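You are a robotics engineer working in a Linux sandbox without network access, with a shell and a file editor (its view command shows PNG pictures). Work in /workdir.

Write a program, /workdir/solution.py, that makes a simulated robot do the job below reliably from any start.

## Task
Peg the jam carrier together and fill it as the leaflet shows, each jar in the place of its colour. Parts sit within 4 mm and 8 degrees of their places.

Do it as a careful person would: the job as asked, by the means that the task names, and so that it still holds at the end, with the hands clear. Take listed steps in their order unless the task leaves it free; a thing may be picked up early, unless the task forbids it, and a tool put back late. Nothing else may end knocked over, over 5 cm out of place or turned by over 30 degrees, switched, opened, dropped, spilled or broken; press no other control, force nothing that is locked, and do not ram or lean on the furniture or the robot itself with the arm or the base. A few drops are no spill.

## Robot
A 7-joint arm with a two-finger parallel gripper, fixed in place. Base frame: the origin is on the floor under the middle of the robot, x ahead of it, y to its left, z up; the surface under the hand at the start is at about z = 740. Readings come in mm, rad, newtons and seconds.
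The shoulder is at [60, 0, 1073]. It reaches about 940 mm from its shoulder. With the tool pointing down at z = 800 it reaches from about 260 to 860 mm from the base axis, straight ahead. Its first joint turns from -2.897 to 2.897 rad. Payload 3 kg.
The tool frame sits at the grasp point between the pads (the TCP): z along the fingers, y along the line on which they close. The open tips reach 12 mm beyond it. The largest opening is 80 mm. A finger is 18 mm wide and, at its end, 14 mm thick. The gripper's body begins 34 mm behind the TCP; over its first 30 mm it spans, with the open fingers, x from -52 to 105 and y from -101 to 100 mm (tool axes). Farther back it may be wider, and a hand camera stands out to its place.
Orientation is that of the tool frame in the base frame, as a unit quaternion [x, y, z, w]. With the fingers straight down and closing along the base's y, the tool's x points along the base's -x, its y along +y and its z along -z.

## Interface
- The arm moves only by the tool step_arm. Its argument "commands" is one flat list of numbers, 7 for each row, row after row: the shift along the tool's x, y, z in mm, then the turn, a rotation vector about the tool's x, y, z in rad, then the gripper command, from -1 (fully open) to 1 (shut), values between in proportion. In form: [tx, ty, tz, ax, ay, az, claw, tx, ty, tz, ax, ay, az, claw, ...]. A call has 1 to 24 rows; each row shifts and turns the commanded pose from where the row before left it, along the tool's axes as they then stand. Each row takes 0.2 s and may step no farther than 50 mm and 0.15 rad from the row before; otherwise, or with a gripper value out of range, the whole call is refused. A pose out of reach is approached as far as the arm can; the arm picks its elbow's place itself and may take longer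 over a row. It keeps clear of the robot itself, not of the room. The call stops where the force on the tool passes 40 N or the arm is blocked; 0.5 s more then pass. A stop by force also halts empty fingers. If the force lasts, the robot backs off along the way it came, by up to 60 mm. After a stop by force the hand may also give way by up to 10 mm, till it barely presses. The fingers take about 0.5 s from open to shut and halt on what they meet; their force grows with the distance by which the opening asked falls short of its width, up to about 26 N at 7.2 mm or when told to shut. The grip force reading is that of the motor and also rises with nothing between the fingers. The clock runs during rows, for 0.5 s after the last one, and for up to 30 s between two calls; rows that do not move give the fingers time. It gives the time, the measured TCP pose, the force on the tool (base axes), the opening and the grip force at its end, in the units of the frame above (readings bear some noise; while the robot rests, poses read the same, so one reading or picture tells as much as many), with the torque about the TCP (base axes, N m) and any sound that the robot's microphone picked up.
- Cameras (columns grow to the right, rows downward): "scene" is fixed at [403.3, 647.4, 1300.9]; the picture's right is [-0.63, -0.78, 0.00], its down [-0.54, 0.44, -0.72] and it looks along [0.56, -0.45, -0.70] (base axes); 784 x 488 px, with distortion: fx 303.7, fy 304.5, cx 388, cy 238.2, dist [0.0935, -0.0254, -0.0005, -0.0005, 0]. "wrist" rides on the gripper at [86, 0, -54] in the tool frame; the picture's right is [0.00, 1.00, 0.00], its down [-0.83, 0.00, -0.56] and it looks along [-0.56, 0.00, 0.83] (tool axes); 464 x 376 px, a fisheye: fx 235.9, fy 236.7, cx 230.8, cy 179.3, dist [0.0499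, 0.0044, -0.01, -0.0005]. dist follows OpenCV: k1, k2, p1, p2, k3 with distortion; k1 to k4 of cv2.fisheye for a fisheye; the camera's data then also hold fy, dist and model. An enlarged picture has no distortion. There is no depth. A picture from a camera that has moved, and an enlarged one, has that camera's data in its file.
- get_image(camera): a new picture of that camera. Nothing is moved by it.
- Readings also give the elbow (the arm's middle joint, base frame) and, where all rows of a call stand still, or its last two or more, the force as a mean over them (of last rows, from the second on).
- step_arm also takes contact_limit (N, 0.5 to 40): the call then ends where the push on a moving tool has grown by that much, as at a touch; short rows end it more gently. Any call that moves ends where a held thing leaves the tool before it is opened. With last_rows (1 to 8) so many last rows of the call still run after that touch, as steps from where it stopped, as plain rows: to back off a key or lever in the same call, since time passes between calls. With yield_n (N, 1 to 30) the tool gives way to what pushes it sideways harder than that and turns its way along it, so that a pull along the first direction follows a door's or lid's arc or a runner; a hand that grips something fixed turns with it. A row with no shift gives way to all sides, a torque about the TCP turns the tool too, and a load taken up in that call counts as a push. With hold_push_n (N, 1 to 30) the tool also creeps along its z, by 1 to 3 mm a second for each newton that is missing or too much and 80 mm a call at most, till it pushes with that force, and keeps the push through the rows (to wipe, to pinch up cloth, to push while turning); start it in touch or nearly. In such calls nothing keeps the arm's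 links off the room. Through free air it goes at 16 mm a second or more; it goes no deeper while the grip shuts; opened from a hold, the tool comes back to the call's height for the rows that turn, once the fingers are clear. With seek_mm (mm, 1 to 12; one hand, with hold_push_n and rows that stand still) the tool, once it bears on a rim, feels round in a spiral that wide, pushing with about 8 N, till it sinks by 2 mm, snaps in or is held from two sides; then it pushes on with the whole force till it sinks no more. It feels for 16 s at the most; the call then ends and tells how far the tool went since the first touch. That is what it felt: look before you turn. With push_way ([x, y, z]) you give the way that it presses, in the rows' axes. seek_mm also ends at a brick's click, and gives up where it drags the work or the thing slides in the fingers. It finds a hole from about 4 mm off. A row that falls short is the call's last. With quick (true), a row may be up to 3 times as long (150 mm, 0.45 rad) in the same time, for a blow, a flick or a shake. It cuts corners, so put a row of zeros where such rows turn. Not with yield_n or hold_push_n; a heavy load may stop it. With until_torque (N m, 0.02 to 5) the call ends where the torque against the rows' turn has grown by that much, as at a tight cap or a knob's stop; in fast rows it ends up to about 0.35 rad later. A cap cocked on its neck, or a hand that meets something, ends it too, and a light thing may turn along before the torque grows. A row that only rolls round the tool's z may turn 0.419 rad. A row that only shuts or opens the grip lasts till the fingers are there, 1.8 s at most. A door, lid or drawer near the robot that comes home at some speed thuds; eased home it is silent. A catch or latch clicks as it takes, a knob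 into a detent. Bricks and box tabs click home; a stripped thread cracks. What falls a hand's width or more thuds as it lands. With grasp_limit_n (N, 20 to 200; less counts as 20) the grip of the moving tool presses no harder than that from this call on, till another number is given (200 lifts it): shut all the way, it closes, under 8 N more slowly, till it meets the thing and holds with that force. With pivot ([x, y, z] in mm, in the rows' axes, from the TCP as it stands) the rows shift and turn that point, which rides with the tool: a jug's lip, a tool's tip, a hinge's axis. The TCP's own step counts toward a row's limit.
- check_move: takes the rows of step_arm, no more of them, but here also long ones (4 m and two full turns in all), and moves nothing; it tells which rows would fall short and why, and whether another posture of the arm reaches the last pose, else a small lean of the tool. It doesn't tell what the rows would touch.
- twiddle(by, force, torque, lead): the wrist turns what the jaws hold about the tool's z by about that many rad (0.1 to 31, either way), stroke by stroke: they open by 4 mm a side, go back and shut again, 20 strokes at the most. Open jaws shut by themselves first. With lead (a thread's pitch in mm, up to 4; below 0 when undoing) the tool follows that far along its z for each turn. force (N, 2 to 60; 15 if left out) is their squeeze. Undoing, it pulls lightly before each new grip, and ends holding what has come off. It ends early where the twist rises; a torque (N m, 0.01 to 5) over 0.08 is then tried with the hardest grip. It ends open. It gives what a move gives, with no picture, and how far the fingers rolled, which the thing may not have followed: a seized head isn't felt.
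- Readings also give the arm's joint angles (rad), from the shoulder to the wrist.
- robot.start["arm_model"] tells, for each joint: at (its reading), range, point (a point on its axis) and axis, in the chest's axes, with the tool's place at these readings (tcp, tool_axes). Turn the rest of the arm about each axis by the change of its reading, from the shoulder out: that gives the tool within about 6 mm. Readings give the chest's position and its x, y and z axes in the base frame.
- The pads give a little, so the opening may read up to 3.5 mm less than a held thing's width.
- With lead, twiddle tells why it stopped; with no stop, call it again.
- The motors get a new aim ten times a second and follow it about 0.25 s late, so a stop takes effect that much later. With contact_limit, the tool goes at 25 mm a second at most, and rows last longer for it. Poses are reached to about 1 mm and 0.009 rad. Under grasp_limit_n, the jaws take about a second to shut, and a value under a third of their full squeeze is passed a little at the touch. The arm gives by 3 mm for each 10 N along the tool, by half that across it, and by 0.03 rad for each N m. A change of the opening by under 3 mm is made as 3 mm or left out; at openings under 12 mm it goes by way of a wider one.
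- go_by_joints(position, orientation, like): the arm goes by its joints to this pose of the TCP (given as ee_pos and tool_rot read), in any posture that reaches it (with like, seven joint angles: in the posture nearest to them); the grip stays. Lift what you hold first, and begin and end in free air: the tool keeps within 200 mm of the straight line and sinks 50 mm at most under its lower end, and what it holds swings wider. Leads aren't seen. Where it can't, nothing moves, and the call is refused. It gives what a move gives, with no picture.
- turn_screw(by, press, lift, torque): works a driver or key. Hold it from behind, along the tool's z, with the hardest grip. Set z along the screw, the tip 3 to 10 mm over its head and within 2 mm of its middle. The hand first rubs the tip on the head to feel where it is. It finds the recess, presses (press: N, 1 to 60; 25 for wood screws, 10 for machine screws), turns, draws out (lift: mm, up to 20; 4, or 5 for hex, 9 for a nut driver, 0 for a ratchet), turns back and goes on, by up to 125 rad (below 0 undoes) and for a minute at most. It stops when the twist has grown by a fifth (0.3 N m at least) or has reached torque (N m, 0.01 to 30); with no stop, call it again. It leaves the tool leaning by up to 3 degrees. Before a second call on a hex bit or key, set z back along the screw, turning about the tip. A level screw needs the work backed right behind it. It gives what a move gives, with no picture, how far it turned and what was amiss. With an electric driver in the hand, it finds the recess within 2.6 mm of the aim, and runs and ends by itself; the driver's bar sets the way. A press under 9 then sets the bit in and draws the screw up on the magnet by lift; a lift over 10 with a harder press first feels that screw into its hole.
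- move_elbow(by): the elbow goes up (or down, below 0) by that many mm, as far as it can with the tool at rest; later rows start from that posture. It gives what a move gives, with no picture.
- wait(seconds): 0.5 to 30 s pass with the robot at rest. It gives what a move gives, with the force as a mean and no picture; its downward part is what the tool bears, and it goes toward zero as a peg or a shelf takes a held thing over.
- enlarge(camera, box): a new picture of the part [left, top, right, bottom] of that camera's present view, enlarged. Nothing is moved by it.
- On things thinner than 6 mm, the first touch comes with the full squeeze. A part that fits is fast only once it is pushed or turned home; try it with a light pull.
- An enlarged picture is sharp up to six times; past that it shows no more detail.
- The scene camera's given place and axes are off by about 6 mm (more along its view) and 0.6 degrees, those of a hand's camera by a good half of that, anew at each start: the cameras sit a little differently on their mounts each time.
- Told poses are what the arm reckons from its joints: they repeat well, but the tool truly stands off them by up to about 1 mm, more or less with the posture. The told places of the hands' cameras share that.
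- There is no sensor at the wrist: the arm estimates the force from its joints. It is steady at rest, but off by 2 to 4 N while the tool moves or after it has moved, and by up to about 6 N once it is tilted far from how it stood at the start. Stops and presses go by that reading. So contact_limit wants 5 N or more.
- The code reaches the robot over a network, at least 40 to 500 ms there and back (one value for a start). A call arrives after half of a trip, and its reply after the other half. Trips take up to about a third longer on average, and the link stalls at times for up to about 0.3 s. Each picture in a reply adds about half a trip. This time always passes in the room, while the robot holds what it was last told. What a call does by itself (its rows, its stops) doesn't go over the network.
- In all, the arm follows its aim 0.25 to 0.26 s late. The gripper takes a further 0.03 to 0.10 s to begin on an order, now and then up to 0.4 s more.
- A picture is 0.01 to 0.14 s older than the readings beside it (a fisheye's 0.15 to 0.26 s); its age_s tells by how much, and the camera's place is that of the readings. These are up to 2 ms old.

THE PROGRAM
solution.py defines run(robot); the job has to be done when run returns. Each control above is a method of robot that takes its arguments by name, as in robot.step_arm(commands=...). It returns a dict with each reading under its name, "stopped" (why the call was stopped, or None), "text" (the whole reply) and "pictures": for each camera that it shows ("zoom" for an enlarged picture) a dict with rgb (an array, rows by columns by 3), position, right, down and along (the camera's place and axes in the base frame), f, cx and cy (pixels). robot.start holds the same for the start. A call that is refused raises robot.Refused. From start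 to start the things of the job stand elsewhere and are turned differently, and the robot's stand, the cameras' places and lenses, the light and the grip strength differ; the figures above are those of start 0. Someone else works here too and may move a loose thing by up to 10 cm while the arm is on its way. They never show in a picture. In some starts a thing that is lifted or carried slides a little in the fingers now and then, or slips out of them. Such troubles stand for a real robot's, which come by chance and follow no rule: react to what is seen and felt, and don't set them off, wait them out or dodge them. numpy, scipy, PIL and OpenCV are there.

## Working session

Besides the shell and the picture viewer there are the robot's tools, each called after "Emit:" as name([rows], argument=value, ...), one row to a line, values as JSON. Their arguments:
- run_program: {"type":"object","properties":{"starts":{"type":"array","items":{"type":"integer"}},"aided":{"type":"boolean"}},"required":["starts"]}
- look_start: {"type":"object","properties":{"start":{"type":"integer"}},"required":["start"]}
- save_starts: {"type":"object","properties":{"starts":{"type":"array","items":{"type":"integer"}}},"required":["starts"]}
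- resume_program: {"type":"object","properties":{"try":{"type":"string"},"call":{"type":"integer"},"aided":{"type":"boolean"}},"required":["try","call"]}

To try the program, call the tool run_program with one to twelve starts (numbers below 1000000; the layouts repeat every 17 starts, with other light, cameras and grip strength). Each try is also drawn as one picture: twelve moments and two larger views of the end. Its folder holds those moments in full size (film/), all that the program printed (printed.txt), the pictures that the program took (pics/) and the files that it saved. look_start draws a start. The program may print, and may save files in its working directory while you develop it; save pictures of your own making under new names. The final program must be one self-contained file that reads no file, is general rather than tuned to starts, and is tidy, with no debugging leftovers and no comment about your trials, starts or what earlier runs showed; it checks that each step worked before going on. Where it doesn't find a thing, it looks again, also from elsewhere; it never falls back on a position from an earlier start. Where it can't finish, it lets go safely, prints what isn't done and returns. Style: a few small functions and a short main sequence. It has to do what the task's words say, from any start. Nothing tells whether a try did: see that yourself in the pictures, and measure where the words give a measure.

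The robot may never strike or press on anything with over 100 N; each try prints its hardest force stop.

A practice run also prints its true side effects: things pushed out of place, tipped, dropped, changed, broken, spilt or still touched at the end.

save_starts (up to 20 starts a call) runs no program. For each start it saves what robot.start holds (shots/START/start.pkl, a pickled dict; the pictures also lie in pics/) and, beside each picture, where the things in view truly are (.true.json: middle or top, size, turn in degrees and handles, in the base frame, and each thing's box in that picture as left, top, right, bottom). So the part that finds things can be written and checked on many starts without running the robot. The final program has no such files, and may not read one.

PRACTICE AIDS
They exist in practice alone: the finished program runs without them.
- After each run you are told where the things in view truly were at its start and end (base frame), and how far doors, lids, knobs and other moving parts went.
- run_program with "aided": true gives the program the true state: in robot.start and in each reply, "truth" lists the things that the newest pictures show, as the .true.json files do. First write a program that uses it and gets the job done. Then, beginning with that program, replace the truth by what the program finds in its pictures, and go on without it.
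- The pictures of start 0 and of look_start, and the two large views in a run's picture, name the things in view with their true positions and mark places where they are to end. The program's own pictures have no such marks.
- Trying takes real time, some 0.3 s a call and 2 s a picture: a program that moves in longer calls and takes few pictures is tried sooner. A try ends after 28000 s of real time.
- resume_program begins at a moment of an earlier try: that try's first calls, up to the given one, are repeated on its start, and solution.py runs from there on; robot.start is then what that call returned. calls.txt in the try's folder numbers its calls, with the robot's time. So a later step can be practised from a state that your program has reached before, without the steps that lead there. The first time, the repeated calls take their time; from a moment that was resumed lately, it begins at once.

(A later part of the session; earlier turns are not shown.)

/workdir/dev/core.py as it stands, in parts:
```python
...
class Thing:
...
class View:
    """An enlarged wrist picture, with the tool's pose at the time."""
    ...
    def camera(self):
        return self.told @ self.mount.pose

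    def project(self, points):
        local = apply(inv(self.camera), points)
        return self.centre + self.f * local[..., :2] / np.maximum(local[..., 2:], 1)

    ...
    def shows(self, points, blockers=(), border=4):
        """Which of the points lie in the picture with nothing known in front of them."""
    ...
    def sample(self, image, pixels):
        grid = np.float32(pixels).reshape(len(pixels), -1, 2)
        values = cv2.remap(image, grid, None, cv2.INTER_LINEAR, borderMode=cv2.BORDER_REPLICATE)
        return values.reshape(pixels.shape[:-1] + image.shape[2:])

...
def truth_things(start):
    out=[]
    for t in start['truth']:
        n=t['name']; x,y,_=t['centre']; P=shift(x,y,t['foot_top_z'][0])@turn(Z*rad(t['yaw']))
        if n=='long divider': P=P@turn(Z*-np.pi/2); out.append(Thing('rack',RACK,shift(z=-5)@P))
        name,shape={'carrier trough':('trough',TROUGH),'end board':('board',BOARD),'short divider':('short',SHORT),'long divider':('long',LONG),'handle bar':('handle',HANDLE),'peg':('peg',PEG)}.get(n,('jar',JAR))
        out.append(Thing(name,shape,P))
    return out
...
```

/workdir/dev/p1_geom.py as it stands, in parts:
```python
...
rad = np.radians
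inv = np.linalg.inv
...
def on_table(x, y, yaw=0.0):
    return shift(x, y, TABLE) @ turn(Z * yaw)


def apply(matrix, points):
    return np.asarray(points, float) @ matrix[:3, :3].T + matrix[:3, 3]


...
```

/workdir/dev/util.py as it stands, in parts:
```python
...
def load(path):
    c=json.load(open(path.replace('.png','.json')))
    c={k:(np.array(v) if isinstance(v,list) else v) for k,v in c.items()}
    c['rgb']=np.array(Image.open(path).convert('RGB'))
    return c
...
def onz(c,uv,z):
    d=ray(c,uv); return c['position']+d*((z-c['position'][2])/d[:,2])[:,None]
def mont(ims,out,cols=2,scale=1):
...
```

Emit:
run_program(starts=[3,7,9,10,11,12,13,14,15,16], aided=true)

```text
start 3: the program ran to its end; ended at 55 s after 48 calls; force stops 0; side effects: none; picture: runs/016_start3/film.png
truly, at the start (base frame, mm): carrier trough middle [306.0, 590.0, 770.0], turned -102.0 degrees; end board middle [-60.0, 482.0, 826.0], turned 1.0 degrees; short divider middle [26.0, 484.0, 763.0], turned 1.0 degrees; end board middle [-18.0, 483.0, 826.0], turned 1.0 degrees; short divider middle [66.0, 485.0, 763.0], turned 1.0 degrees; long divider middle [106.0, 485.0, 763.0], turned 91.0 degrees; handle bar middle [375.0, 382.0, 746.0], turned 172.0 degrees; peg middle [-38.0, 655.0, 766.0], turned 26.0 degrees; peg middle [25.0, 775.0, 766.0], turned -1.0 degrees; peg middle [163.0, 524.0, 766.0], turned 101.0 degrees; peg middle [-95.0, 672.0, 766.0], turned 22.0 degrees; peg middle [130.0, 749.0, 766.0], turned -152.0 degrees; peg middle [167.0, 615.0, 766.0], turned 43.0 degrees; strawberry jam jar middle [669.0, 608.0, 773.0], turned 52.0 degrees; strawberry jam jar middle [456.0, 481.0, 773.0], turned -178.0 degrees; peach jam jar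 middle [624.0, 515.0, 773.0], turned -77.0 degrees
truly, at the end (base frame, mm): carrier trough middle [306.0, 590.0, 770.0], turned -102.0 degrees; end board middle [-60.0, 482.0, 826.0], turned 1.0 degrees; short divider middle [26.0, 484.0, 763.0], turned 1.0 degrees; end board middle [-18.0, 483.0, 826.0], turned 1.0 degrees; short divider middle [66.0, 485.0, 763.0], turned 1.0 degrees; long divider middle [106.0, 485.0, 763.0], turned 91.0 degrees; handle bar middle [375.0, 382.0, 746.0], turned 172.0 degrees; peg middle [-38.0, 655.0, 766.0], turned 26.0 degrees; peg middle [25.0, 775.0, 766.0], turned -1.0 degrees; peg middle [163.0, 524.0, 766.0], turned 101.0 degrees; peg middle [-95.0, 672.0, 766.0], turned 22.0 degrees; peg middle [130.0, 749.0, 766.0], turned -152.0 degrees; peg middle [167.0, 615.0, 766.0], turned 43.0 degrees; strawberry jam jar middle [669.0, 608.0, 773.0], turned 52.0 degrees; strawberry jam jar middle [456.0, 481.0, 773.0], turned -178.0 degrees; peach jam jar middle [624.0, 515.0, 773.0], turned -77.0 degrees
[]
mount [-0.72 -1.43 -6.21  0.16  0.15  0.02] [ 1.    1.37  0.    0.   -0.   -0.02]

start 7: the program ran to its end; ended at 55 s after 46 calls; force stops 0; side effects: none; picture: runs/016_start7/film.png
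truly, at the start (base frame, mm): carrier trough middle [443.0, 377.0, 770.0], turned -44.0 degrees; end board middle [130.0, 624.0, 826.0], turned -47.0 degrees; short divider middle [189.0, 561.0, 763.0], turned -47.0 degrees; end board middle [159.0, 593.0, 826.0], turned -47.0 degrees; short divider middle [217.0, 532.0, 763.0], turned -47.0 degrees; long divider middle [244.0, 503.0, 763.0], turned 43.0 degrees; handle bar middle [536.0, 449.0, 746.0], turned -45.0 degrees; peg middle [245.0, 751.0, 766.0], turned 25.0 degrees; peg middle [100.0, 681.0, 766.0], turned -112.0 degrees; peg middle [442.0, 607.0, 766.0], turned -65.0 degrees; peg middle [534.0, 573.0, 766.0], turned -88.0 degrees; peg middle [550.0, 499.0, 766.0], turned -148.0 degrees; peg middle [383.0, 830.0, 766.0], turned -145.0 degrees; strawberry jam jar middle [766.0, 326.0, 773.0], turned 169.0 degrees; strawberry jam jar middle [674.0, -44.0, 773.0], turned -119.0 degrees; peach jam jar middle [724.0, 101.0, 773.0], turned 56.0 degrees
truly, at the end (base frame, mm): carrier trough middle [443.0, 377.0, 770.0], turned -44.0 degrees; end board middle [130.0, 624.0, 826.0], turned -47.0 degrees; short divider middle [189.0, 561.0, 763.0], turned -47.0 degrees; end board middle [159.0, 593.0, 826.0], turned -47.0 degrees; short divider middle [217.0, 532.0, 763.0], turned -47.0 degrees; long divider middle [244.0, 503.0, 763.0], turned 43.0 degrees; handle bar middle [536.0, 449.0, 746.0], turned -45.0 degrees; peg middle [245.0, 751.0, 766.0], turned 25.0 degrees; peg middle [100.0, 681.0, 766.0], turned -112.0 degrees; peg middle [442.0, 607.0, 766.0], turned -65.0 degrees; peg middle [534.0, 573.0, 766.0], turned -88.0 degrees; peg middle [550.0, 499.0, 766.0], turned -148.0 degrees; peg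 middle [383.0, 830.0, 766.0], turned -145.0 degrees; strawberry jam jar middle [766.0, 326.0, 773.0], turned 169.0 degrees; strawberry jam jar middle [674.0, -44.0, 773.0], turned -119.0 degrees; peach jam jar middle [724.0, 101.0, 773.0], turned 56.0 degrees
[]
mount [-1.21 -1.   -3.9   0.09 -0.09 -0.02] [ 0.17  0.12  0.   -0.    0.   -0.28]

start 9: the program ran to its end; ended at 56 s after 47 calls; force stops 0; side effects: none; picture: runs/016_start9/film.png
truly, at the start (base frame, mm): carrier trough middle [449.0, 281.0, 770.0], turned -45.0 degrees; end board middle [121.0, 542.0, 826.0], turned -52.0 degrees; short divider middle [174.0, 475.0, 763.0], turned -52.0 degrees; end board middle [147.0, 509.0, 826.0], turned -52.0 degrees; short divider middle [199.0, 443.0, 763.0], turned -52.0 degrees; long divider middle [223.0, 411.0, 763.0], turned 38.0 degrees; handle bar middle [392.0, 114.0, 746.0], turned -46.0 degrees; peg middle [516.0, 684.0, 766.0], turned 140.0 degrees; peg middle [536.0, 507.0, 766.0], turned 12.0 degrees; peg middle [508.0, 377.0, 766.0], turned -31.0 degrees; peg middle [457.0, 712.0, 766.0], turned -69.0 degrees; peg middle [467.0, 666.0, 766.0], turned -17.0 degrees; peg middle [550.0, 403.0, 766.0], turned 64.0 degrees; strawberry jam jar middle [818.0, -90.0, 773.0], turned 107.0 degrees; strawberry jam jar middle [593.0, 86.0, 773.0], turned -173.0 degrees; peach jam jar middle [841.0, 16.0, 773.0], turned 81.0 degrees
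truly, at the end (base frame, mm): carrier trough middle [449.0, 281.0, 770.0], turned -45.0 degrees; end board middle [121.0, 542.0, 826.0], turned -52.0 degrees; short divider middle [174.0, 475.0, 763.0], turned -52.0 degrees; end board middle [147.0, 509.0, 826.0], turned -52.0 degrees; short divider middle [199.0, 443.0, 763.0], turned -52.0 degrees; long divider middle [223.0, 411.0, 763.0], turned 38.0 degrees; peg middle [516.0, 684.0, 766.0], turned 140.0 degrees; peg middle [536.0, 507.0, 766.0], turned 12.0 degrees; peg middle [508.0, 377.0, 766.0], turned -31.0 degrees; peg middle [457.0, 712.0, 766.0], turned -69.0 degrees; peg middle [467.0, 666.0, 766.0], turned -17.0 degrees; peg middle [550.0, 403.0, 766.0], turned 64.0 degrees; peach jam jar middle [634.0, 321.0, 773.0], turned -119.0 degrees; peg block middle [361.0, 573.0, 753.0], turned -45.0 degrees; board rack middle [173.0, 476.0, 748.0], turned -52.0 degrees; leaflet middle [733.0, 511.0, 873.0], turned -40.0 degrees
[]
mount [ 2.04  3.87 -2.79 -0.2  -0.14 -0.08] [-1.09 -1.06  0.   -0.   -0.    0.55]

start 10: the program ran to its end; ended at 64 s after 48 calls; force stops 0; side effects: none; picture: runs/016_start10/film.png
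truly, at the start (base frame, mm): carrier trough middle [466.0, 389.0, 770.0], turned -32.0 degrees; end board middle [59.0, 580.0, 826.0], turned -43.0 degrees; short divider middle [122.0, 522.0, 763.0], turned -43.0 degrees; end board middle [90.0, 551.0, 826.0], turned -43.0 degrees; short divider middle [152.0, 495.0, 763.0], turned -43.0 degrees; long divider middle [181.0, 467.0, 763.0], turned 47.0 degrees; handle bar middle [309.0, 241.0, 746.0], turned -35.0 degrees; peg middle [151.0, 723.0, 766.0], turned 87.0 degrees; peg middle [104.0, 706.0, 766.0], turned 134.0 degrees; peg middle [367.0, 573.0, 766.0], turned 59.0 degrees; peg middle [389.0, 654.0, 766.0], turned -163.0 degrees; peg middle [332.0, 322.0, 766.0], turned -74.0 degrees; peg middle [291.0, 478.0, 766.0], turned 57.0 degrees; strawberry jam jar middle [574.0, 133.0, 773.0], turned 42.0 degrees; strawberry jam jar middle [695.0, 301.0, 773.0], turned 157.0 degrees; peach jam jar middle [843.0, 226.0, 773.0], turned -178.0 degrees
truly, at the end (base frame, mm): carrier trough middle [466.0, 389.0, 770.0], turned -32.0 degrees; end board middle [59.0, 580.0, 826.0], turned -43.0 degrees; short divider middle [122.0, 522.0, 763.0], turned -43.0 degrees; end board middle [90.0, 551.0, 826.0], turned -43.0 degrees; short divider middle [152.0, 495.0, 763.0], turned -43.0 degrees; long divider middle [181.0, 467.0, 763.0], turned 47.0 degrees; handle bar middle [309.0, 241.0, 746.0], turned -35.0 degrees; peg middle [151.0, 723.0, 766.0], turned 87.0 degrees; peg middle [104.0, 706.0, 766.0], turned 134.0 degrees; peg middle [367.0, 573.0, 766.0], turned 59.0 degrees; peg middle [389.0, 654.0, 766.0], turned -163.0 degrees; peg middle [291.0, 478.0, 766.0], turned 57.0 degrees; strawberry jam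 jar middle [574.0, 133.0, 773.0], turned 42.0 degrees; strawberry jam jar middle [695.0, 301.0, 773.0], turned 157.0 degrees; peach jam jar middle [843.0, 226.0, 773.0], turned -178.0 degrees; peach jam jar middle [640.0, 232.0, 773.0], turned 30.0 degrees
[]
mount [ 1.29  3.04 -5.11  0.31  0.06 -0.19] [ 0.83  0.35  0.   -0.    0.    0.22]

start 11: the program ran to its end; ended at 55 s after 46 calls; force stops 0; side effects: none; picture: runs/016_start11/film.png
truly, at the start (base frame, mm): carrier trough middle [469.0, 347.0, 770.0], turned -35.0 degrees; end board middle [176.0, 580.0, 826.0], turned -45.0 degrees; short divider middle [237.0, 519.0, 763.0], turned -45.0 degrees; end board middle [206.0, 550.0, 826.0], turned -45.0 degrees; short divider middle [265.0, 490.0, 763.0], turned -45.0 degrees; long divider middle [293.0, 462.0, 763.0], turned 45.0 degrees; handle bar middle [381.0, 238.0, 746.0], turned -42.0 degrees; peg middle [417.0, 708.0, 766.0], turned 143.0 degrees; peg middle [541.0, 500.0, 766.0], turned -42.0 degrees; peg middle [515.0, 622.0, 766.0], turned -138.0 degrees; peg middle [464.0, 790.0, 766.0], turned 37.0 degrees; peg middle [144.0, 679.0, 766.0], turned -165.0 degrees; peg middle [545.0, 570.0, 766.0], turned 31.0 degrees; strawberry jam jar middle [694.0, 254.0, 773.0], turned -107.0 degrees; strawberry jam jar middle [789.0, 141.0, 773.0], turned -19.0 degrees; peach jam jar middle [536.0, 107.0, 773.0], turned 102.0 degrees
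truly, at the end (base frame, mm): carrier trough middle [469.0, 347.0, 770.0], turned -35.0 degrees; end board middle [176.0, 580.0, 826.0], turned -45.0 degrees; short divider middle [237.0, 519.0, 763.0], turned -45.0 degrees; end board middle [206.0, 550.0, 826.0], turned -45.0 degrees; short divider middle [265.0, 490.0, 763.0], turned -45.0 degrees; long divider middle [293.0, 462.0, 763.0], turned 45.0 degrees; handle bar middle [381.0, 238.0, 746.0], turned -42.0 degrees; peg middle [417.0, 708.0, 766.0], turned 143.0 degrees; peg middle [541.0, 500.0, 766.0], turned -42.0 degrees; peg middle [515.0, 622.0, 766.0], turned -138.0 degrees; peg middle [464.0, 790.0, 766.0], turned 37.0 degrees; peg middle [144.0, 679.0, 766.0], turned -165.0 degrees; peg middle [545.0, 570.0, 766.0], turned 31.0 degrees; strawberry jam jar middle [694.0, 254.0, 773.0], turned -107.0 degrees; strawberry jam jar middle [789.0, 141.0, 773.0], turned -19.0 degrees; peach jam jar middle [536.0, 107.0, 773.0], turned 102.0 degrees
[]
mount [ 2.04 -0.11  0.25  0.59  0.05 -0.02] [-0.36 -0.25  0.    0.   -0.    0.07]

start 12: the program ran to its end; ended at 62 s after 46 calls; force stops 0; side effects: none; picture: runs/016_start12/film.png
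truly, at the start (base frame, mm): carrier trough middle [343.0, 377.0, 770.0], turned -43.0 degrees; end board middle [14.0, 671.0, 826.0], turned -47.0 degrees; short divider middle [72.0, 608.0, 763.0], turned -47.0 degrees; end board middle [42.0, 640.0, 826.0], turned -47.0 degrees; short divider middle [99.0, 578.0, 763.0], turned -47.0 degrees; long divider middle [126.0, 549.0, 763.0], turned 43.0 degrees; handle bar middle [232.0, 279.0, 746.0], turned -54.0 degrees; peg middle [217.0, 849.0, 766.0], turned -35.0 degrees; peg middle [175.0, 792.0, 766.0], turned 68.0 degrees; peg middle [429.0, 574.0, 766.0], turned 114.0 degrees; peg middle [45.0, 795.0, 766.0], turned 84.0 degrees; peg middle [9.0, 737.0, 766.0], turned 140.0 degrees; peg middle [363.0, 612.0, 766.0], turned 112.0 degrees; strawberry jam jar middle [591.0, 377.0, 773.0], turned 169.0 degrees; strawberry jam jar middle [444.0, 106.0, 773.0], turned -78.0 degrees; peach jam jar middle [676.0, 68.0, 773.0], turned 120.0 degrees
truly, at the end (base frame, mm): carrier trough middle [343.0, 377.0, 770.0], turned -43.0 degrees; end board middle [14.0, 671.0, 826.0], turned -47.0 degrees; short divider middle [72.0, 608.0, 763.0], turned -47.0 degrees; end board middle [42.0, 640.0, 826.0], turned -47.0 degrees; short divider middle [99.0, 578.0, 763.0], turned -47.0 degrees; long divider middle [126.0, 549.0, 763.0], turned 43.0 degrees; handle bar middle [232.0, 279.0, 746.0], turned -54.0 degrees; peg middle [217.0, 849.0, 766.0], turned -35.0 degrees; peg middle [175.0, 792.0, 766.0], turned 68.0 degrees; peg middle [429.0, 574.0, 766.0], turned 114.0 degrees; peg middle [45.0, 795.0, 766.0], turned 84.0 degrees; peg middle [9.0, 737.0, 766.0], turned 140.0 degrees; peg middle [363.0, 612.0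, 766.0], turned 112.0 degrees; strawberry jam jar middle [591.0, 377.0, 773.0], turned 169.0 degrees; strawberry jam jar middle [444.0, 106.0, 773.0], turned -78.0 degrees; peach jam jar middle [676.0, 68.0, 773.0], turned 120.0 degrees
[]
mount [-1.01 -0.3   0.04  0.27 -0.13  0.09] [-0.55 -0.03  0.    0.   -0.   -0.17]

start 13: the program ran to its end; ended at 55 s after 46 calls; force stops 0; side effects: none; picture: runs/016_start13/film.png
truly, at the start (base frame, mm): carrier trough middle [677.0, -53.0, 770.0], turned 15.0 degrees; end board middle [558.0, 305.0, 826.0], turned -86.0 degrees; short divider middle [565.0, 220.0, 763.0], turned -86.0 degrees; end board middle [561.0, 263.0, 826.0], turned -86.0 degrees; short divider middle [567.0, 180.0, 763.0], turned -86.0 degrees; long divider middle [570.0, 140.0, 763.0], turned 4.0 degrees; handle bar middle [475.0, -61.0, 746.0], turned -92.0 degrees; peg middle [628.0, 388.0, 766.0], turned 9.0 degrees; peg middle [564.0, 364.0, 766.0], turned 143.0 degrees; peg middle [705.0, 104.0, 766.0], turned 173.0 degrees; peg middle [817.0, 109.0, 766.0], turned -101.0 degrees; peg middle [687.0, 361.0, 766.0], turned -39.0 degrees; peg middle [770.0, 296.0, 766.0], turned -67.0 degrees; strawberry jam jar middle [519.0, -324.0, 773.0], turned -21.0 degrees; strawberry jam jar middle [696.0, -572.0, 773.0], turned 55.0 degrees; peach jam jar middle [675.0, -372.0, 773.0], turned 60.0 degrees
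truly, at the end (base frame, mm): carrier trough middle [677.0, -53.0, 770.0], turned 15.0 degrees; end board middle [558.0, 305.0, 826.0], turned -86.0 degrees; short divider middle [565.0, 220.0, 763.0], turned -86.0 degrees; end board middle [561.0, 263.0, 826.0], turned -86.0 degrees; short divider middle [567.0, 180.0, 763.0], turned -86.0 degrees; long divider middle [570.0, 140.0, 763.0], turned 4.0 degrees; handle bar middle [475.0, -61.0, 746.0], turned -92.0 degrees; peg middle [628.0, 388.0, 766.0], turned 9.0 degrees; peg middle [564.0, 364.0, 766.0], turned 143.0 degrees; peg middle [705.0, 104.0, 766.0], turned 173.0 degrees; peg middle [817.0, 109.0, 766.0], turned -101.0 degrees; peg middle [687.0, 361.0, 766.0], turned -39.0 degrees; peg middle [770.0, 296.0, 766.0], turned -67.0 degrees; strawberry jam jar middle [519.0, -324.0, 773.0], turned -21.0 degrees; strawberry jam jar middle [696.0, -572.0, 773.0], turned 55.0 degrees; peach jam jar middle [675.0, -372.0, 773.0], turned 60.0 degrees
[]
mount [-0.88  0.91 -0.5  -0.23  0.31  0.25] [-0.95 -0.54 -0.    0.    0.   -0.09]

start 14: the program ran to its end; ended at 68 s after 48 calls; force stops 0; side effects: none; picture: runs/016_start14/film.png
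truly, at the start (base frame, mm): carrier trough middle [485.0, 283.0, 770.0], turned -45.0 degrees; end board middle [182.0, 545.0, 826.0], turned -49.0 degrees; short divider middle [239.0, 480.0, 763.0], turned -49.0 degrees; end board middle [210.0, 513.0, 826.0], turned -49.0 degrees; short divider middle [265.0, 450.0, 763.0], turned -49.0 degrees; long divider middle [291.0, 420.0, 763.0], turned 41.0 degrees; handle bar middle [424.0, 176.0, 746.0], turned -47.0 degrees; peg middle [484.0, 661.0, 766.0], turned -62.0 degrees; peg middle [420.0, 691.0, 766.0], turned 11.0 degrees; peg middle [554.0, 498.0, 766.0], turned 121.0 degrees; peg middle [291.0, 287.0, 766.0], turned 138.0 degrees; peg middle [244.0, 674.0, 766.0], turned 38.0 degrees; peg middle [313.0, 667.0, 766.0], turned 58.0 degrees; strawberry jam jar middle [569.0, 39.0, 773.0], turned 21.0 degrees; strawberry jam jar middle [729.0, 289.0, 773.0], turned 112.0 degrees; peach jam jar middle [691.0, 140.0, 773.0], turned -165.0 degrees
truly, at the end (base frame, mm): carrier trough middle [485.0, 283.0, 770.0], turned -45.0 degrees; end board middle [182.0, 545.0, 826.0], turned -49.0 degrees; short divider middle [239.0, 480.0, 763.0], turned -49.0 degrees; end board middle [210.0, 513.0, 826.0], turned -49.0 degrees; short divider middle [265.0, 450.0, 763.0], turned -49.0 degrees; long divider middle [291.0, 420.0, 763.0], turned 41.0 degrees; handle bar middle [424.0, 176.0, 746.0], turned -47.0 degrees; peg middle [484.0, 661.0, 766.0], turned -62.0 degrees; peg middle [420.0, 691.0, 766.0], turned 11.0 degrees; peg middle [554.0, 498.0, 766.0], turned 121.0 degrees; peg middle [244.0, 674.0, 766.0], turned 38.0 degrees; peg middle [313.0, 667.0, 766.0], turned 58.0 degrees; strawberry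 jam jar middle [569.0, 39.0, 773.0], turned 21.0 degrees; strawberry jam jar middle [729.0, 289.0, 773.0], turned 112.0 degrees; peach jam jar middle [691.0, 140.0, 773.0], turned -165.0 degrees; peach jam jar middle [594.0, 376.0, 773.0], turned -171.0 degrees
[]
mount [ 0.18 -0.66  3.91  0.36  0.5  -0.06] [-0.23 -0.07  0.    0.    0.    0.15]

start 15: the program ran to its end; ended at 60 s after 46 calls; force stops 0; side effects: none; picture: runs/016_start15/film.png
truly, at the start (base frame, mm): carrier trough middle [452.0, 305.0, 770.0], turned -48.0 degrees; end board middle [98.0, 552.0, 826.0], turned -38.0 degrees; short divider middle [166.0, 500.0, 763.0], turned -38.0 degrees; end board middle [131.0, 527.0, 826.0], turned -38.0 degrees; short divider middle [197.0, 475.0, 763.0], turned -38.0 degrees; long divider middle [229.0, 451.0, 763.0], turned 52.0 degrees; handle bar middle [480.0, 52.0, 746.0], turned -63.0 degrees; peg middle [517.0, 497.0, 766.0], turned -152.0 degrees; peg middle [223.0, 666.0, 766.0], turned 19.0 degrees; peg middle [239.0, 718.0, 766.0], turned 156.0 degrees; peg middle [467.0, 506.0, 766.0], turned -64.0 degrees; peg middle [558.0, 452.0, 766.0], turned 170.0 degrees; peg middle [579.0, 357.0, 766.0], turned -60.0 degrees; strawberry jam jar middle [640.0, -90.0, 773.0], turned -111.0 degrees; strawberry jam jar middle [890.0, 195.0, 773.0], turned -47.0 degrees; peach jam jar middle [743.0, 40.0, 773.0], turned 121.0 degrees
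truly, at the end (base frame, mm): carrier trough middle [452.0, 305.0, 770.0], turned -48.0 degrees; end board middle [98.0, 552.0, 826.0], turned -38.0 degrees; short divider middle [166.0, 500.0, 763.0], turned -38.0 degrees; end board middle [131.0, 527.0, 826.0], turned -38.0 degrees; short divider middle [197.0, 475.0, 763.0], turned -38.0 degrees; long divider middle [229.0, 451.0, 763.0], turned 52.0 degrees; handle bar middle [480.0, 52.0, 746.0], turned -63.0 degrees; peg middle [517.0, 497.0, 766.0], turned -152.0 degrees; peg middle [223.0, 666.0, 766.0], turned 19.0 degrees; peg middle [239.0, 718.0, 766.0], turned 156.0 degrees; peg middle [467.0, 506.0, 766.0], turned -64.0 degrees; peg middle [558.0, 452.0, 766.0], turned 170.0 degrees; peg middle [579.0, 357.0, 766.0], turned -60.0 degrees; strawberry jam jar middle [640.0, -90.0, 773.0], turned -111.0 degrees; strawberry jam jar middle [890.0, 195.0, 773.0], turned -47.0 degrees; peach jam jar middle [743.0, 40.0, 773.0], turned 121.0 degrees
[]
mount [ 0.58  0.08  6.61 -0.18  0.03 -0.02] [-0.01  0.72  0.   -0.   -0.    0.11]

start 16: the program ran to its end; ended at 53 s after 47 calls; force stops 0; side effects: none; picture: runs/016_start16/film.png
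truly, at the start (base frame, mm): carrier trough middle [552.0, 198.0, 770.0], turned -45.0 degrees; end board middle [247.0, 390.0, 826.0], turned -46.0 degrees; short divider middle [307.0, 328.0, 763.0], turned -46.0 degrees; end board middle [276.0, 360.0, 826.0], turned -46.0 degrees; short divider middle [335.0, 299.0, 763.0], turned -46.0 degrees; long divider middle [362.0, 270.0, 763.0], turned 44.0 degrees; handle bar middle [555.0, -8.0, 746.0], turned -57.0 degrees; peg middle [473.0, 611.0, 766.0], turned -98.0 degrees; peg middle [529.0, 643.0, 766.0], turned -29.0 degrees; peg middle [639.0, 358.0, 766.0], turned 105.0 degrees; peg middle [291.0, 558.0, 766.0], turned 168.0 degrees; peg middle [694.0, 300.0, 766.0], turned -109.0 degrees; peg middle [672.0, 238.0, 766.0], turned -170.0 degrees; strawberry jam jar middle [754.0, 185.0, 773.0], turned 113.0 degrees; strawberry jam jar middle [894.0, 67.0, 773.0], turned -70.0 degrees; peach jam jar middle [760.0, 49.0, 773.0], turned 131.0 degrees
truly, at the end (base frame, mm): carrier trough middle [552.0, 198.0, 770.0], turned -45.0 degrees; end board middle [247.0, 390.0, 826.0], turned -46.0 degrees; short divider middle [307.0, 328.0, 763.0], turned -46.0 degrees; end board middle [276.0, 360.0, 826.0], turned -46.0 degrees; short divider middle [335.0, 299.0, 763.0], turned -46.0 degrees; long divider middle [362.0, 270.0, 763.0], turned 44.0 degrees; handle bar middle [555.0, -8.0, 746.0], turned -57.0 degrees; peg middle [473.0, 611.0, 766.0], turned -98.0 degrees; peg middle [529.0, 643.0, 766.0], turned -29.0 degrees; peg middle [639.0, 358.0, 766.0], turned 105.0 degrees; peg middle [291.0, 558.0, 766.0], turned 168.0 degrees; peg middle [694.0, 300.0, 766.0], turned -109.0 degrees; peg middle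 [672.0, 238.0, 766.0], turned -170.0 degrees; strawberry jam jar middle [754.0, 185.0, 773.0], turned 113.0 degrees; strawberry jam jar middle [894.0, 67.0, 773.0], turned -70.0 degrees; peach jam jar middle [760.0, 49.0, 773.0], turned 131.0 degrees
[]
mount [-0.02  1.49  4.34  0.15 -0.01  0.2 ] [-0.44  0.75  0.   -0.   -0.    0.21]
```

```bash
cd /workdir/dev
cat > data.py <<'E'
from core import *
import json,glob
from util import mont
def dataset(i):
    f=sorted(glob.glob(f'/workdir/runs/01[56]_start{i}/data.pkl'))[-1]; d=pickle.load(open(f,'rb'))
    mount=Thing('m',None,d['mount'])
    for k in ('survey','cal','pegs'): d[k]=[View(p,p['tool'],80,mount) for p in d[k]]
    tr={}
    for cam in ('scene','wrist'):
        for t in json.load(open(f'/workdir/shots/{i}/pics/000_{cam}.true.json'))['things']: tr[(t['name'],tuple(t['centre']))]=t
    for t in d.get('truth',[]): tr[(t['name'],tuple(t['centre']))]=t
    d['truth']=list(tr.values()); d['mount']=mount
    return d
E
python - <<'E'
from data import *
for i in range(17):
    for t in dataset(i)['truth']:
        if t['name'] in ('leaflet','peg block','board rack'): print(i,t)
ims=[]
for i in (7,9,12,14): ims+=[v.rgb for v in dataset(i)['survey']][:4]
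mont(ims,'/tmp/a.png',4,1)
E
```

```text
(no output)
```

View /tmp/a.png

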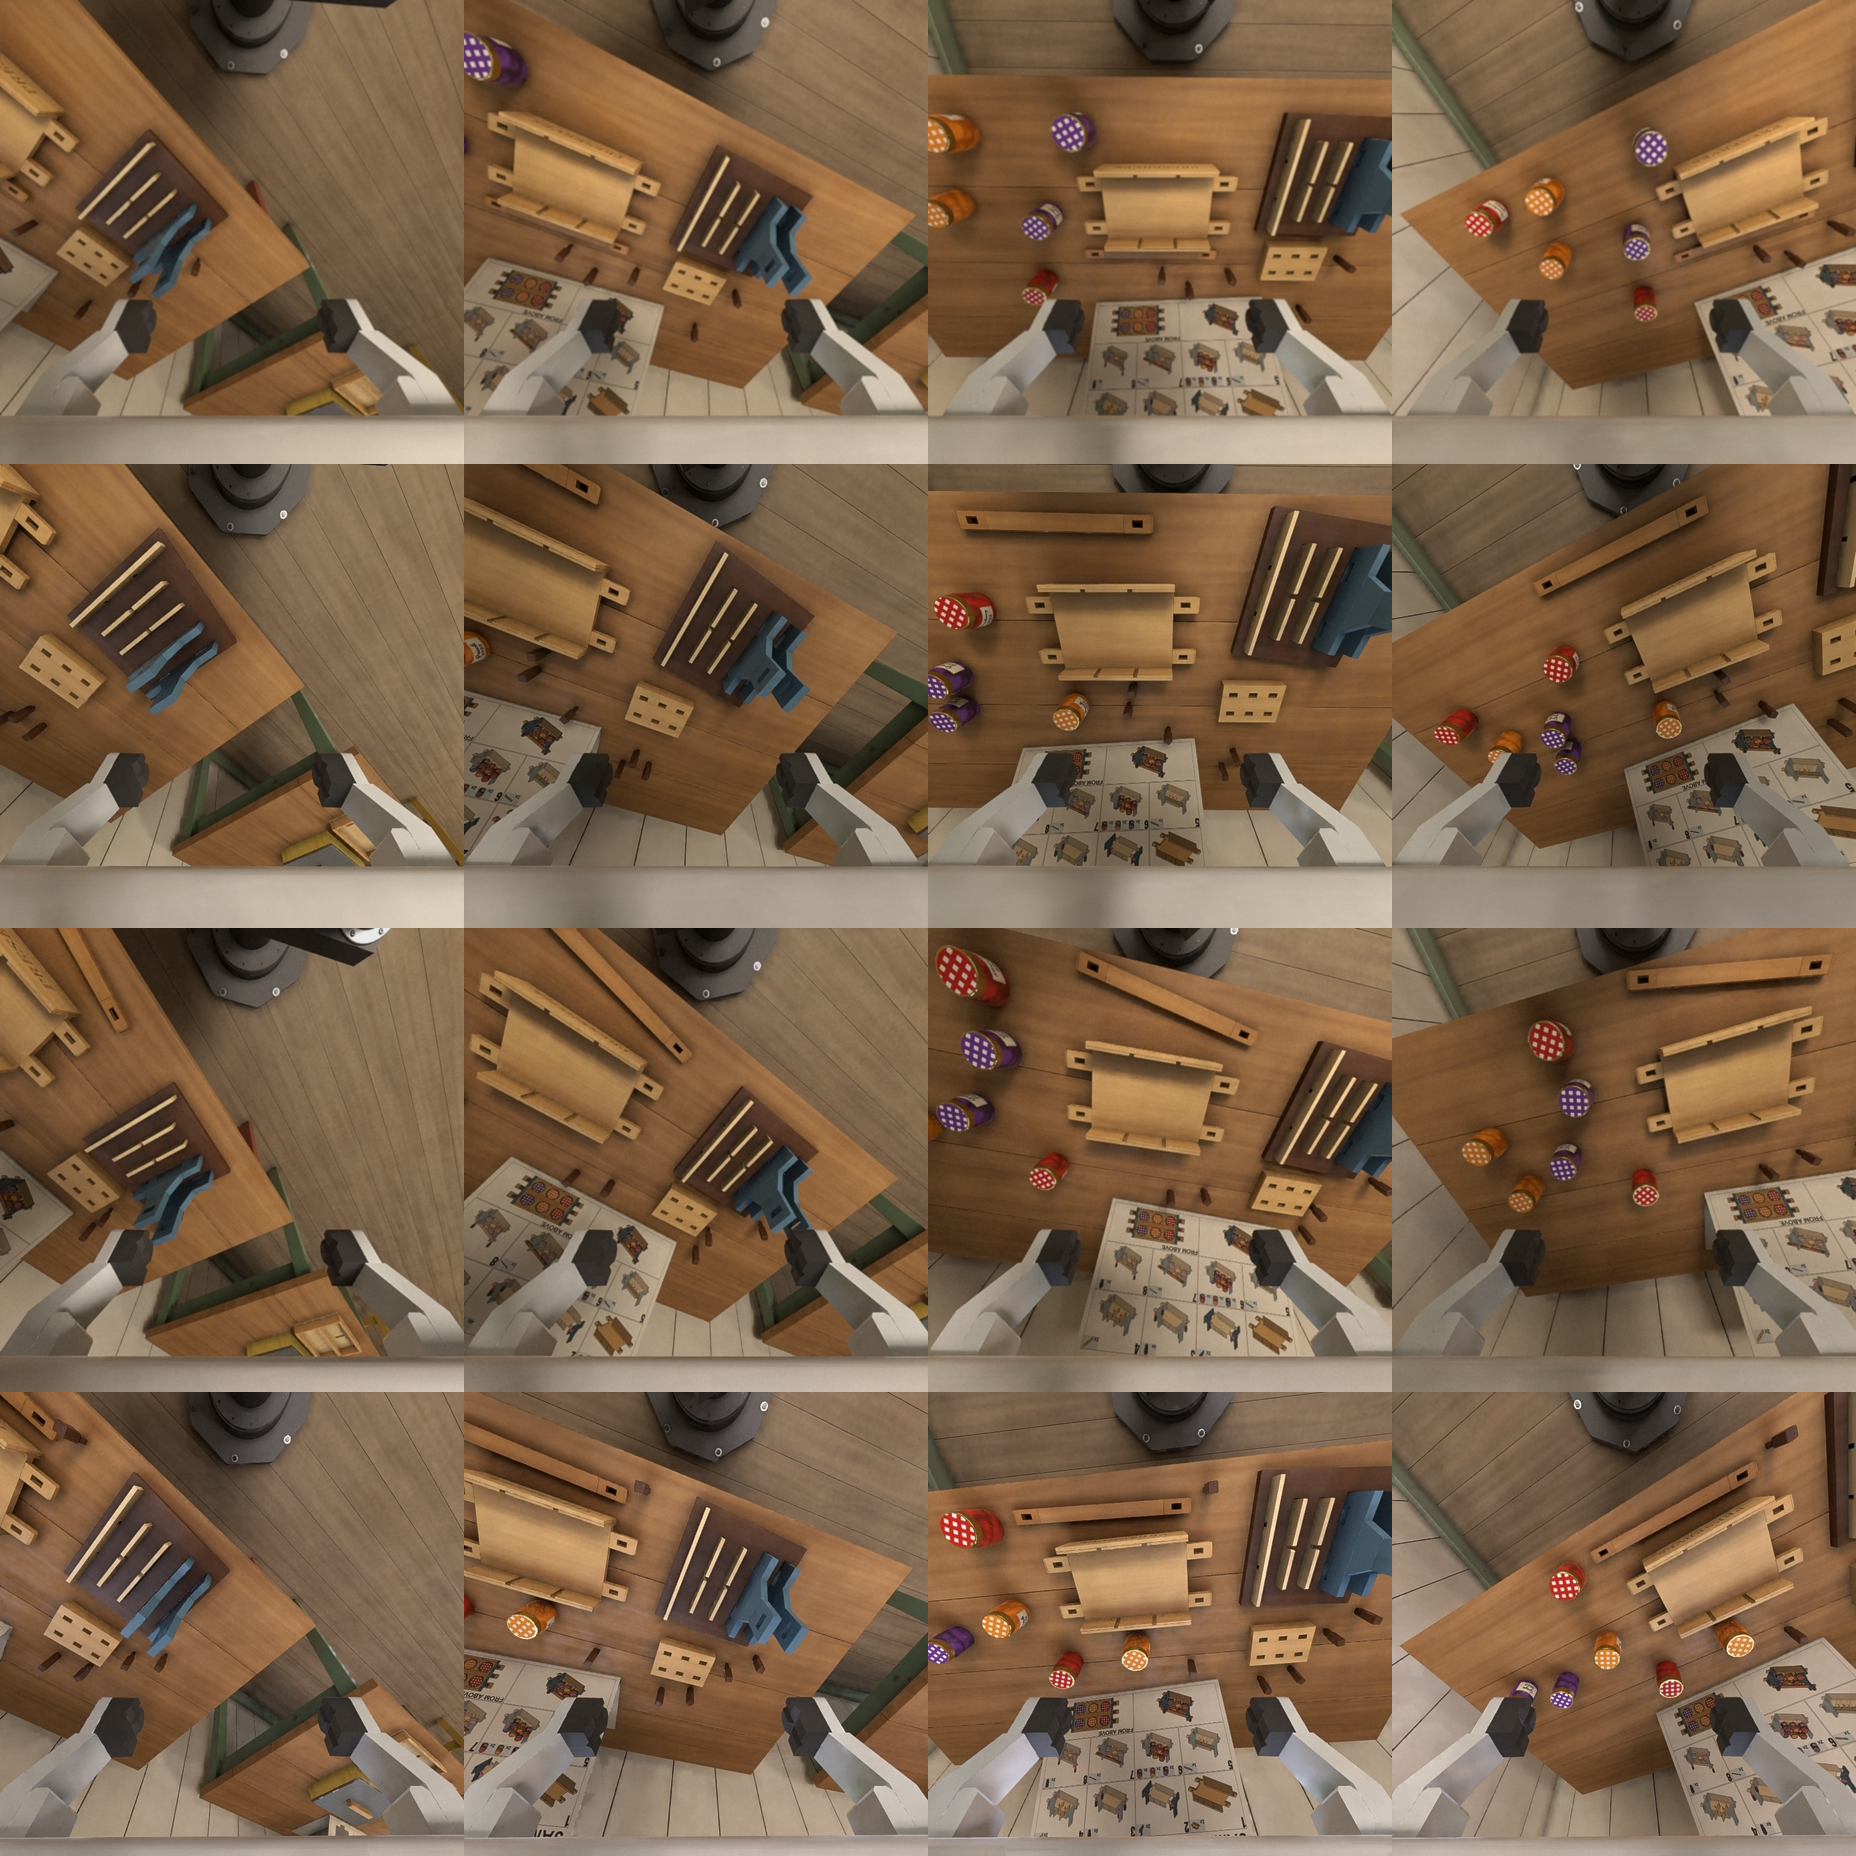

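```bash
cd /workdir/dev; python - <<'E'
from data import *
import util
def ortho(v,T,ur,vr,w,res=.5,grid=20):
    c=dict(rgb=v.rgb,f=v.f,cx=v.centre[0],cy=v.centre[1],position=v.camera[:3,3],right=v.camera[:3,0],down=v.camera[:3,1],along=v.camera[:3,2])
    return util.ortho(c,T,0,1,ur,vr,w,res,grid)
d=dataset(9); S=d['survey']
ims=[ortho(S[0],on_table(223,411,rad(-52)),(-220,40),(-130,130),16), ortho(S[1],on_table(361,573,rad(-45)),(-130,130),(-130,130),26)]
c=util.load('../shots/9/pics/000_scene.png')
ims.append(cv2.resize(c['rgb'][20:280,150:410],None,fx=2,fy=2,interpolation=cv2.INTER_CUBIC))
mont(ims,'/tmp/a.png',3,1)
E
```

```text
(no output)
```

View /tmp/a.png

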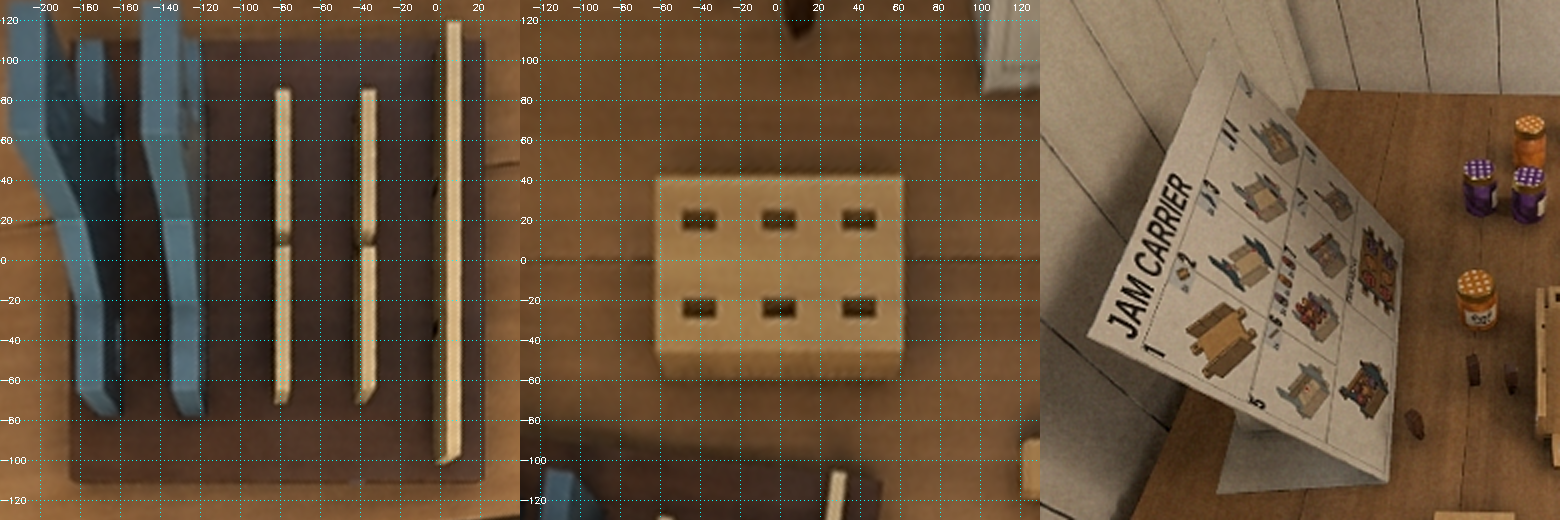

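```bash
cd /workdir/dev; python - <<'E'
from data import *
import util
c=util.load('../shots/9/pics/000_scene.png'); T=inv(on_table(733,511,rad(-40)))
for uv,z in (((173.5,188),1006),((236.5,40),1006),((324.5,262),740),((331.5,139),740),((238.5,266),740)): print(apply(T,util.onz(c,uv,z)))
d=dataset(9); S=d['survey']; mont([S[2].rgb,S[3].rgb,dataset(14)['survey'][2].rgb],'/tmp/a.png',3,1.3)
E
```

```text
[[-210.83   66.21  266.  ]]
[[203.44  70.21 266.  ]]
[[-210.21  -85.69    0.  ]]
[[221.02 -78.63   0.  ]]
[[-209.32  108.85    0.  ]]
```

```bash
cd /workdir/dev; cat > t4.py <<'E'
from data import *
np.set_printoptions(precision=2)
for i in range(0,17,1):
    d=dataset(i); T=truth_things(d); out={}
    tr=[t for t in T if t.name=='trough'][0]
    for v in d['survey']:
        L=np.log(cv2.GaussianBlur(v.rgb.astype(np.float32),(0,0),.7)+4); F=np.dstack([L[...,1],L[...,0]-L[...,1],L[...,1]-L[...,2]])
        for t,tt in zip(T,[x for x in d['truth'] for _ in range(2 if x['name']=='long divider' else 1)]):
            P=apply(t.pose,t.shape.skin); n=t.name if t.name!='jar' else tt['name'][:5]
            P=P[v.shows(P,[(o.shape,o.pose) for o in T])]
            if len(P): out.setdefault(n,[]).append(v.sample(F,v.project(P)))
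        P=apply(tr.pose,[(x,y,0) for x in range(-300,300,20) for y in range(-150,200,20)]); P=P[v.shows(P,[(o.shape,o.pose) for o in T])]
        if len(P): out.setdefault('table',[]).append(v.sample(F,v.project(P)))
    m={k:np.median(np.concatenate(x),0) for k,x in out.items()}
    print(i,'table',m['table'],' '.join(f'{k[:4]}{m[k]-m["table"]}' for k in ('trough','handle','peg','rack','board','straw','peach')))
E
python t4.py
```

```text
0 table [4.6  0.35 0.46] trou[ 0.25 -0.04  0.02] hand[-0.09  0.03  0.08] peg[-0.51  0.09  0.07] rack[-0.44  0.   -0.14] boar[-0.31 -0.51 -0.52] stra[-0.44  0.29 -0.01] peac[-0.14  0.11  0.3 ]
1 table [4.42 0.36 0.51] trou[ 0.18 -0.04  0.01] hand[0.19 0.03 0.1 ] peg[-0.52  0.05  0.03] rack[-0.48  0.01 -0.12] boar[-0.23 -0.46 -0.49] stra[ 0.01  0.18 -0.06] peac[0.25 0.08 0.15]
2 table [4.58 0.3  0.41] trou[ 0.24 -0.06  0.  ] hand[0.04 0.04 0.11] peg[-0.48  0.06  0.05] rack[-0.46  0.   -0.12] boar[-0.35 -0.45 -0.47] stra[-0.55  0.35  0.06] peac[-0.09  0.2   0.43]
3 table [4.55 0.28 0.32] trou[ 0.23 -0.06 -0.  ] hand[0.19 0.05 0.11] peg[-0.66  0.08  0.07] rack[-0.59 -0.01 -0.16] boar[-0.35 -0.46 -0.47] stra[-0.36  0.34  0.03] peac[0.11 0.11 0.19]
4 table [4.57 0.33 0.42] trou[ 0.2  -0.05  0.01] hand[0.02 0.04 0.08] peg[-0.54  0.07  0.05] rack[-0.49 -0.02 -0.15] boar[-0.27 -0.53 -0.51] stra[-0.21  0.22 -0.01] peac[0.2  0.09 0.24]
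5 table [4.62 0.25 0.35] trou[ 0.19 -0.05  0.02] hand[0.02 0.05 0.1 ] peg[-0.63  0.07  0.04] rack[-0.46 -0.02 -0.16] boar[-0.26 -0.49 -0.48] stra[-0.35  0.33  0.03] peac[0.04 0.1  0.25]
6 table [4.57 0.33 0.44] trou[ 0.19 -0.05  0.01] hand[0.05 0.05 0.12] peg[-0.56  0.1   0.1 ] rack[-0.38 -0.01 -0.16] boar[-0.25 -0.5  -0.51] stra[-0.31  0.24 -0.01] peac[-0.02  0.12  0.28]
7 table [4.51 0.35 0.47] trou[ 0.29 -0.05  0.03] hand[-0.05 -0.   -0.05] peg[-0.57  0.08  0.08] rack[-0.52  0.   -0.15] boar[-0.39 -0.5  -0.51] stra[-0.28  0.26  0.01] peac[-0.15  0.2   0.42]
8 table [4.28 0.35 0.44] trou[ 0.32 -0.05  0.01] hand[0.16 0.04 0.11] peg[-0.48  0.09  0.09] rack[-0.49  0.01 -0.14] boar[-0.34 -0.48 -0.48] stra[-0.23  0.34  0.06] peac[0.16 0.12 0.3 ]
9 table [4.39 0.35 0.48] trou[ 0.26 -0.05  0.01] hand[-0.01  0.03  0.09] peg[-0.72  0.1   0.09] rack[-0.51 -0.01 -0.16] boar[-0.29 -0.49 -0.52] stra[-0.34  0.41  0.03] peac[0.01 0.22 0.48]
10 table [4.52 0.33 0.41] trou[ 0.28 -0.04  0.01] hand[0.09 0.01 0.07] peg[-0.51  0.07  0.05] rack[-0.48 -0.02 -0.17] boar[-0.31 -0.5  -0.51] stra[-0.5   0.39  0.05] peac[-0.24  0.16  0.36]
11 table [4.45 0.35 0.44] trou[ 0.3  -0.04  0.03] hand[0.14 0.03 0.08] peg[-0.58  0.11  0.09] rack[-0.45  0.   -0.15] boar[-0.3  -0.48 -0.5 ] stra[-0.45  0.32  0.  ] peac[0.01 0.18 0.46]
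12 table [4.44 0.36 0.46] trou[ 0.31 -0.05  0.03] hand[0.01 0.03 0.09] peg[-0.61  0.09  0.09] rack[-0.53  0.02 -0.11] boar[-0.43 -0.51 -0.51] stra[-0.6   0.33  0.06] peac[-0.22  0.18  0.44]
13 table [4.61 0.38 0.4 ] trou[ 0.25 -0.07 -0.02] hand[0.07 0.04 0.1 ] peg[-0.51  0.09  0.09] rack[-0.44  0.   -0.13] boar[-0.31 -0.48 -0.47] stra[-0.44  0.36  0.09] peac[-0.21  0.16  0.32]
14 table [4.6  0.33 0.37] trou[ 0.18 -0.04  0.03] hand[-0.03  0.05  0.09] peg[-0.62  0.09  0.06] rack[-0.5  -0.03 -0.19] boar[-0.34 -0.5  -0.5 ] stra[-0.47  0.41  0.04] peac[-0.03  0.12  0.3 ]
15 table [4.67 0.27 0.43] trou[ 0.19 -0.03  0.02] hand[-0.05  0.05  0.12] peg[-0.67  0.1   0.08] rack[-0.55 -0.01 -0.19] boar[-0.38 -0.52 -0.54] stra[-0.41  0.28 -0.03] peac[-0.12  0.17  0.4 ]
16 table [4.49 0.34 0.45] trou[ 0.23 -0.05  0.02] hand[0.13 0.04 0.13] peg[-0.55  0.07  0.05] rack[-0.51 -0.02 -0.18] boar[-0.23 -0.47 -0.51] stra[-0.34  0.26  0.02] peac[-0.01  0.18  0.38]
```

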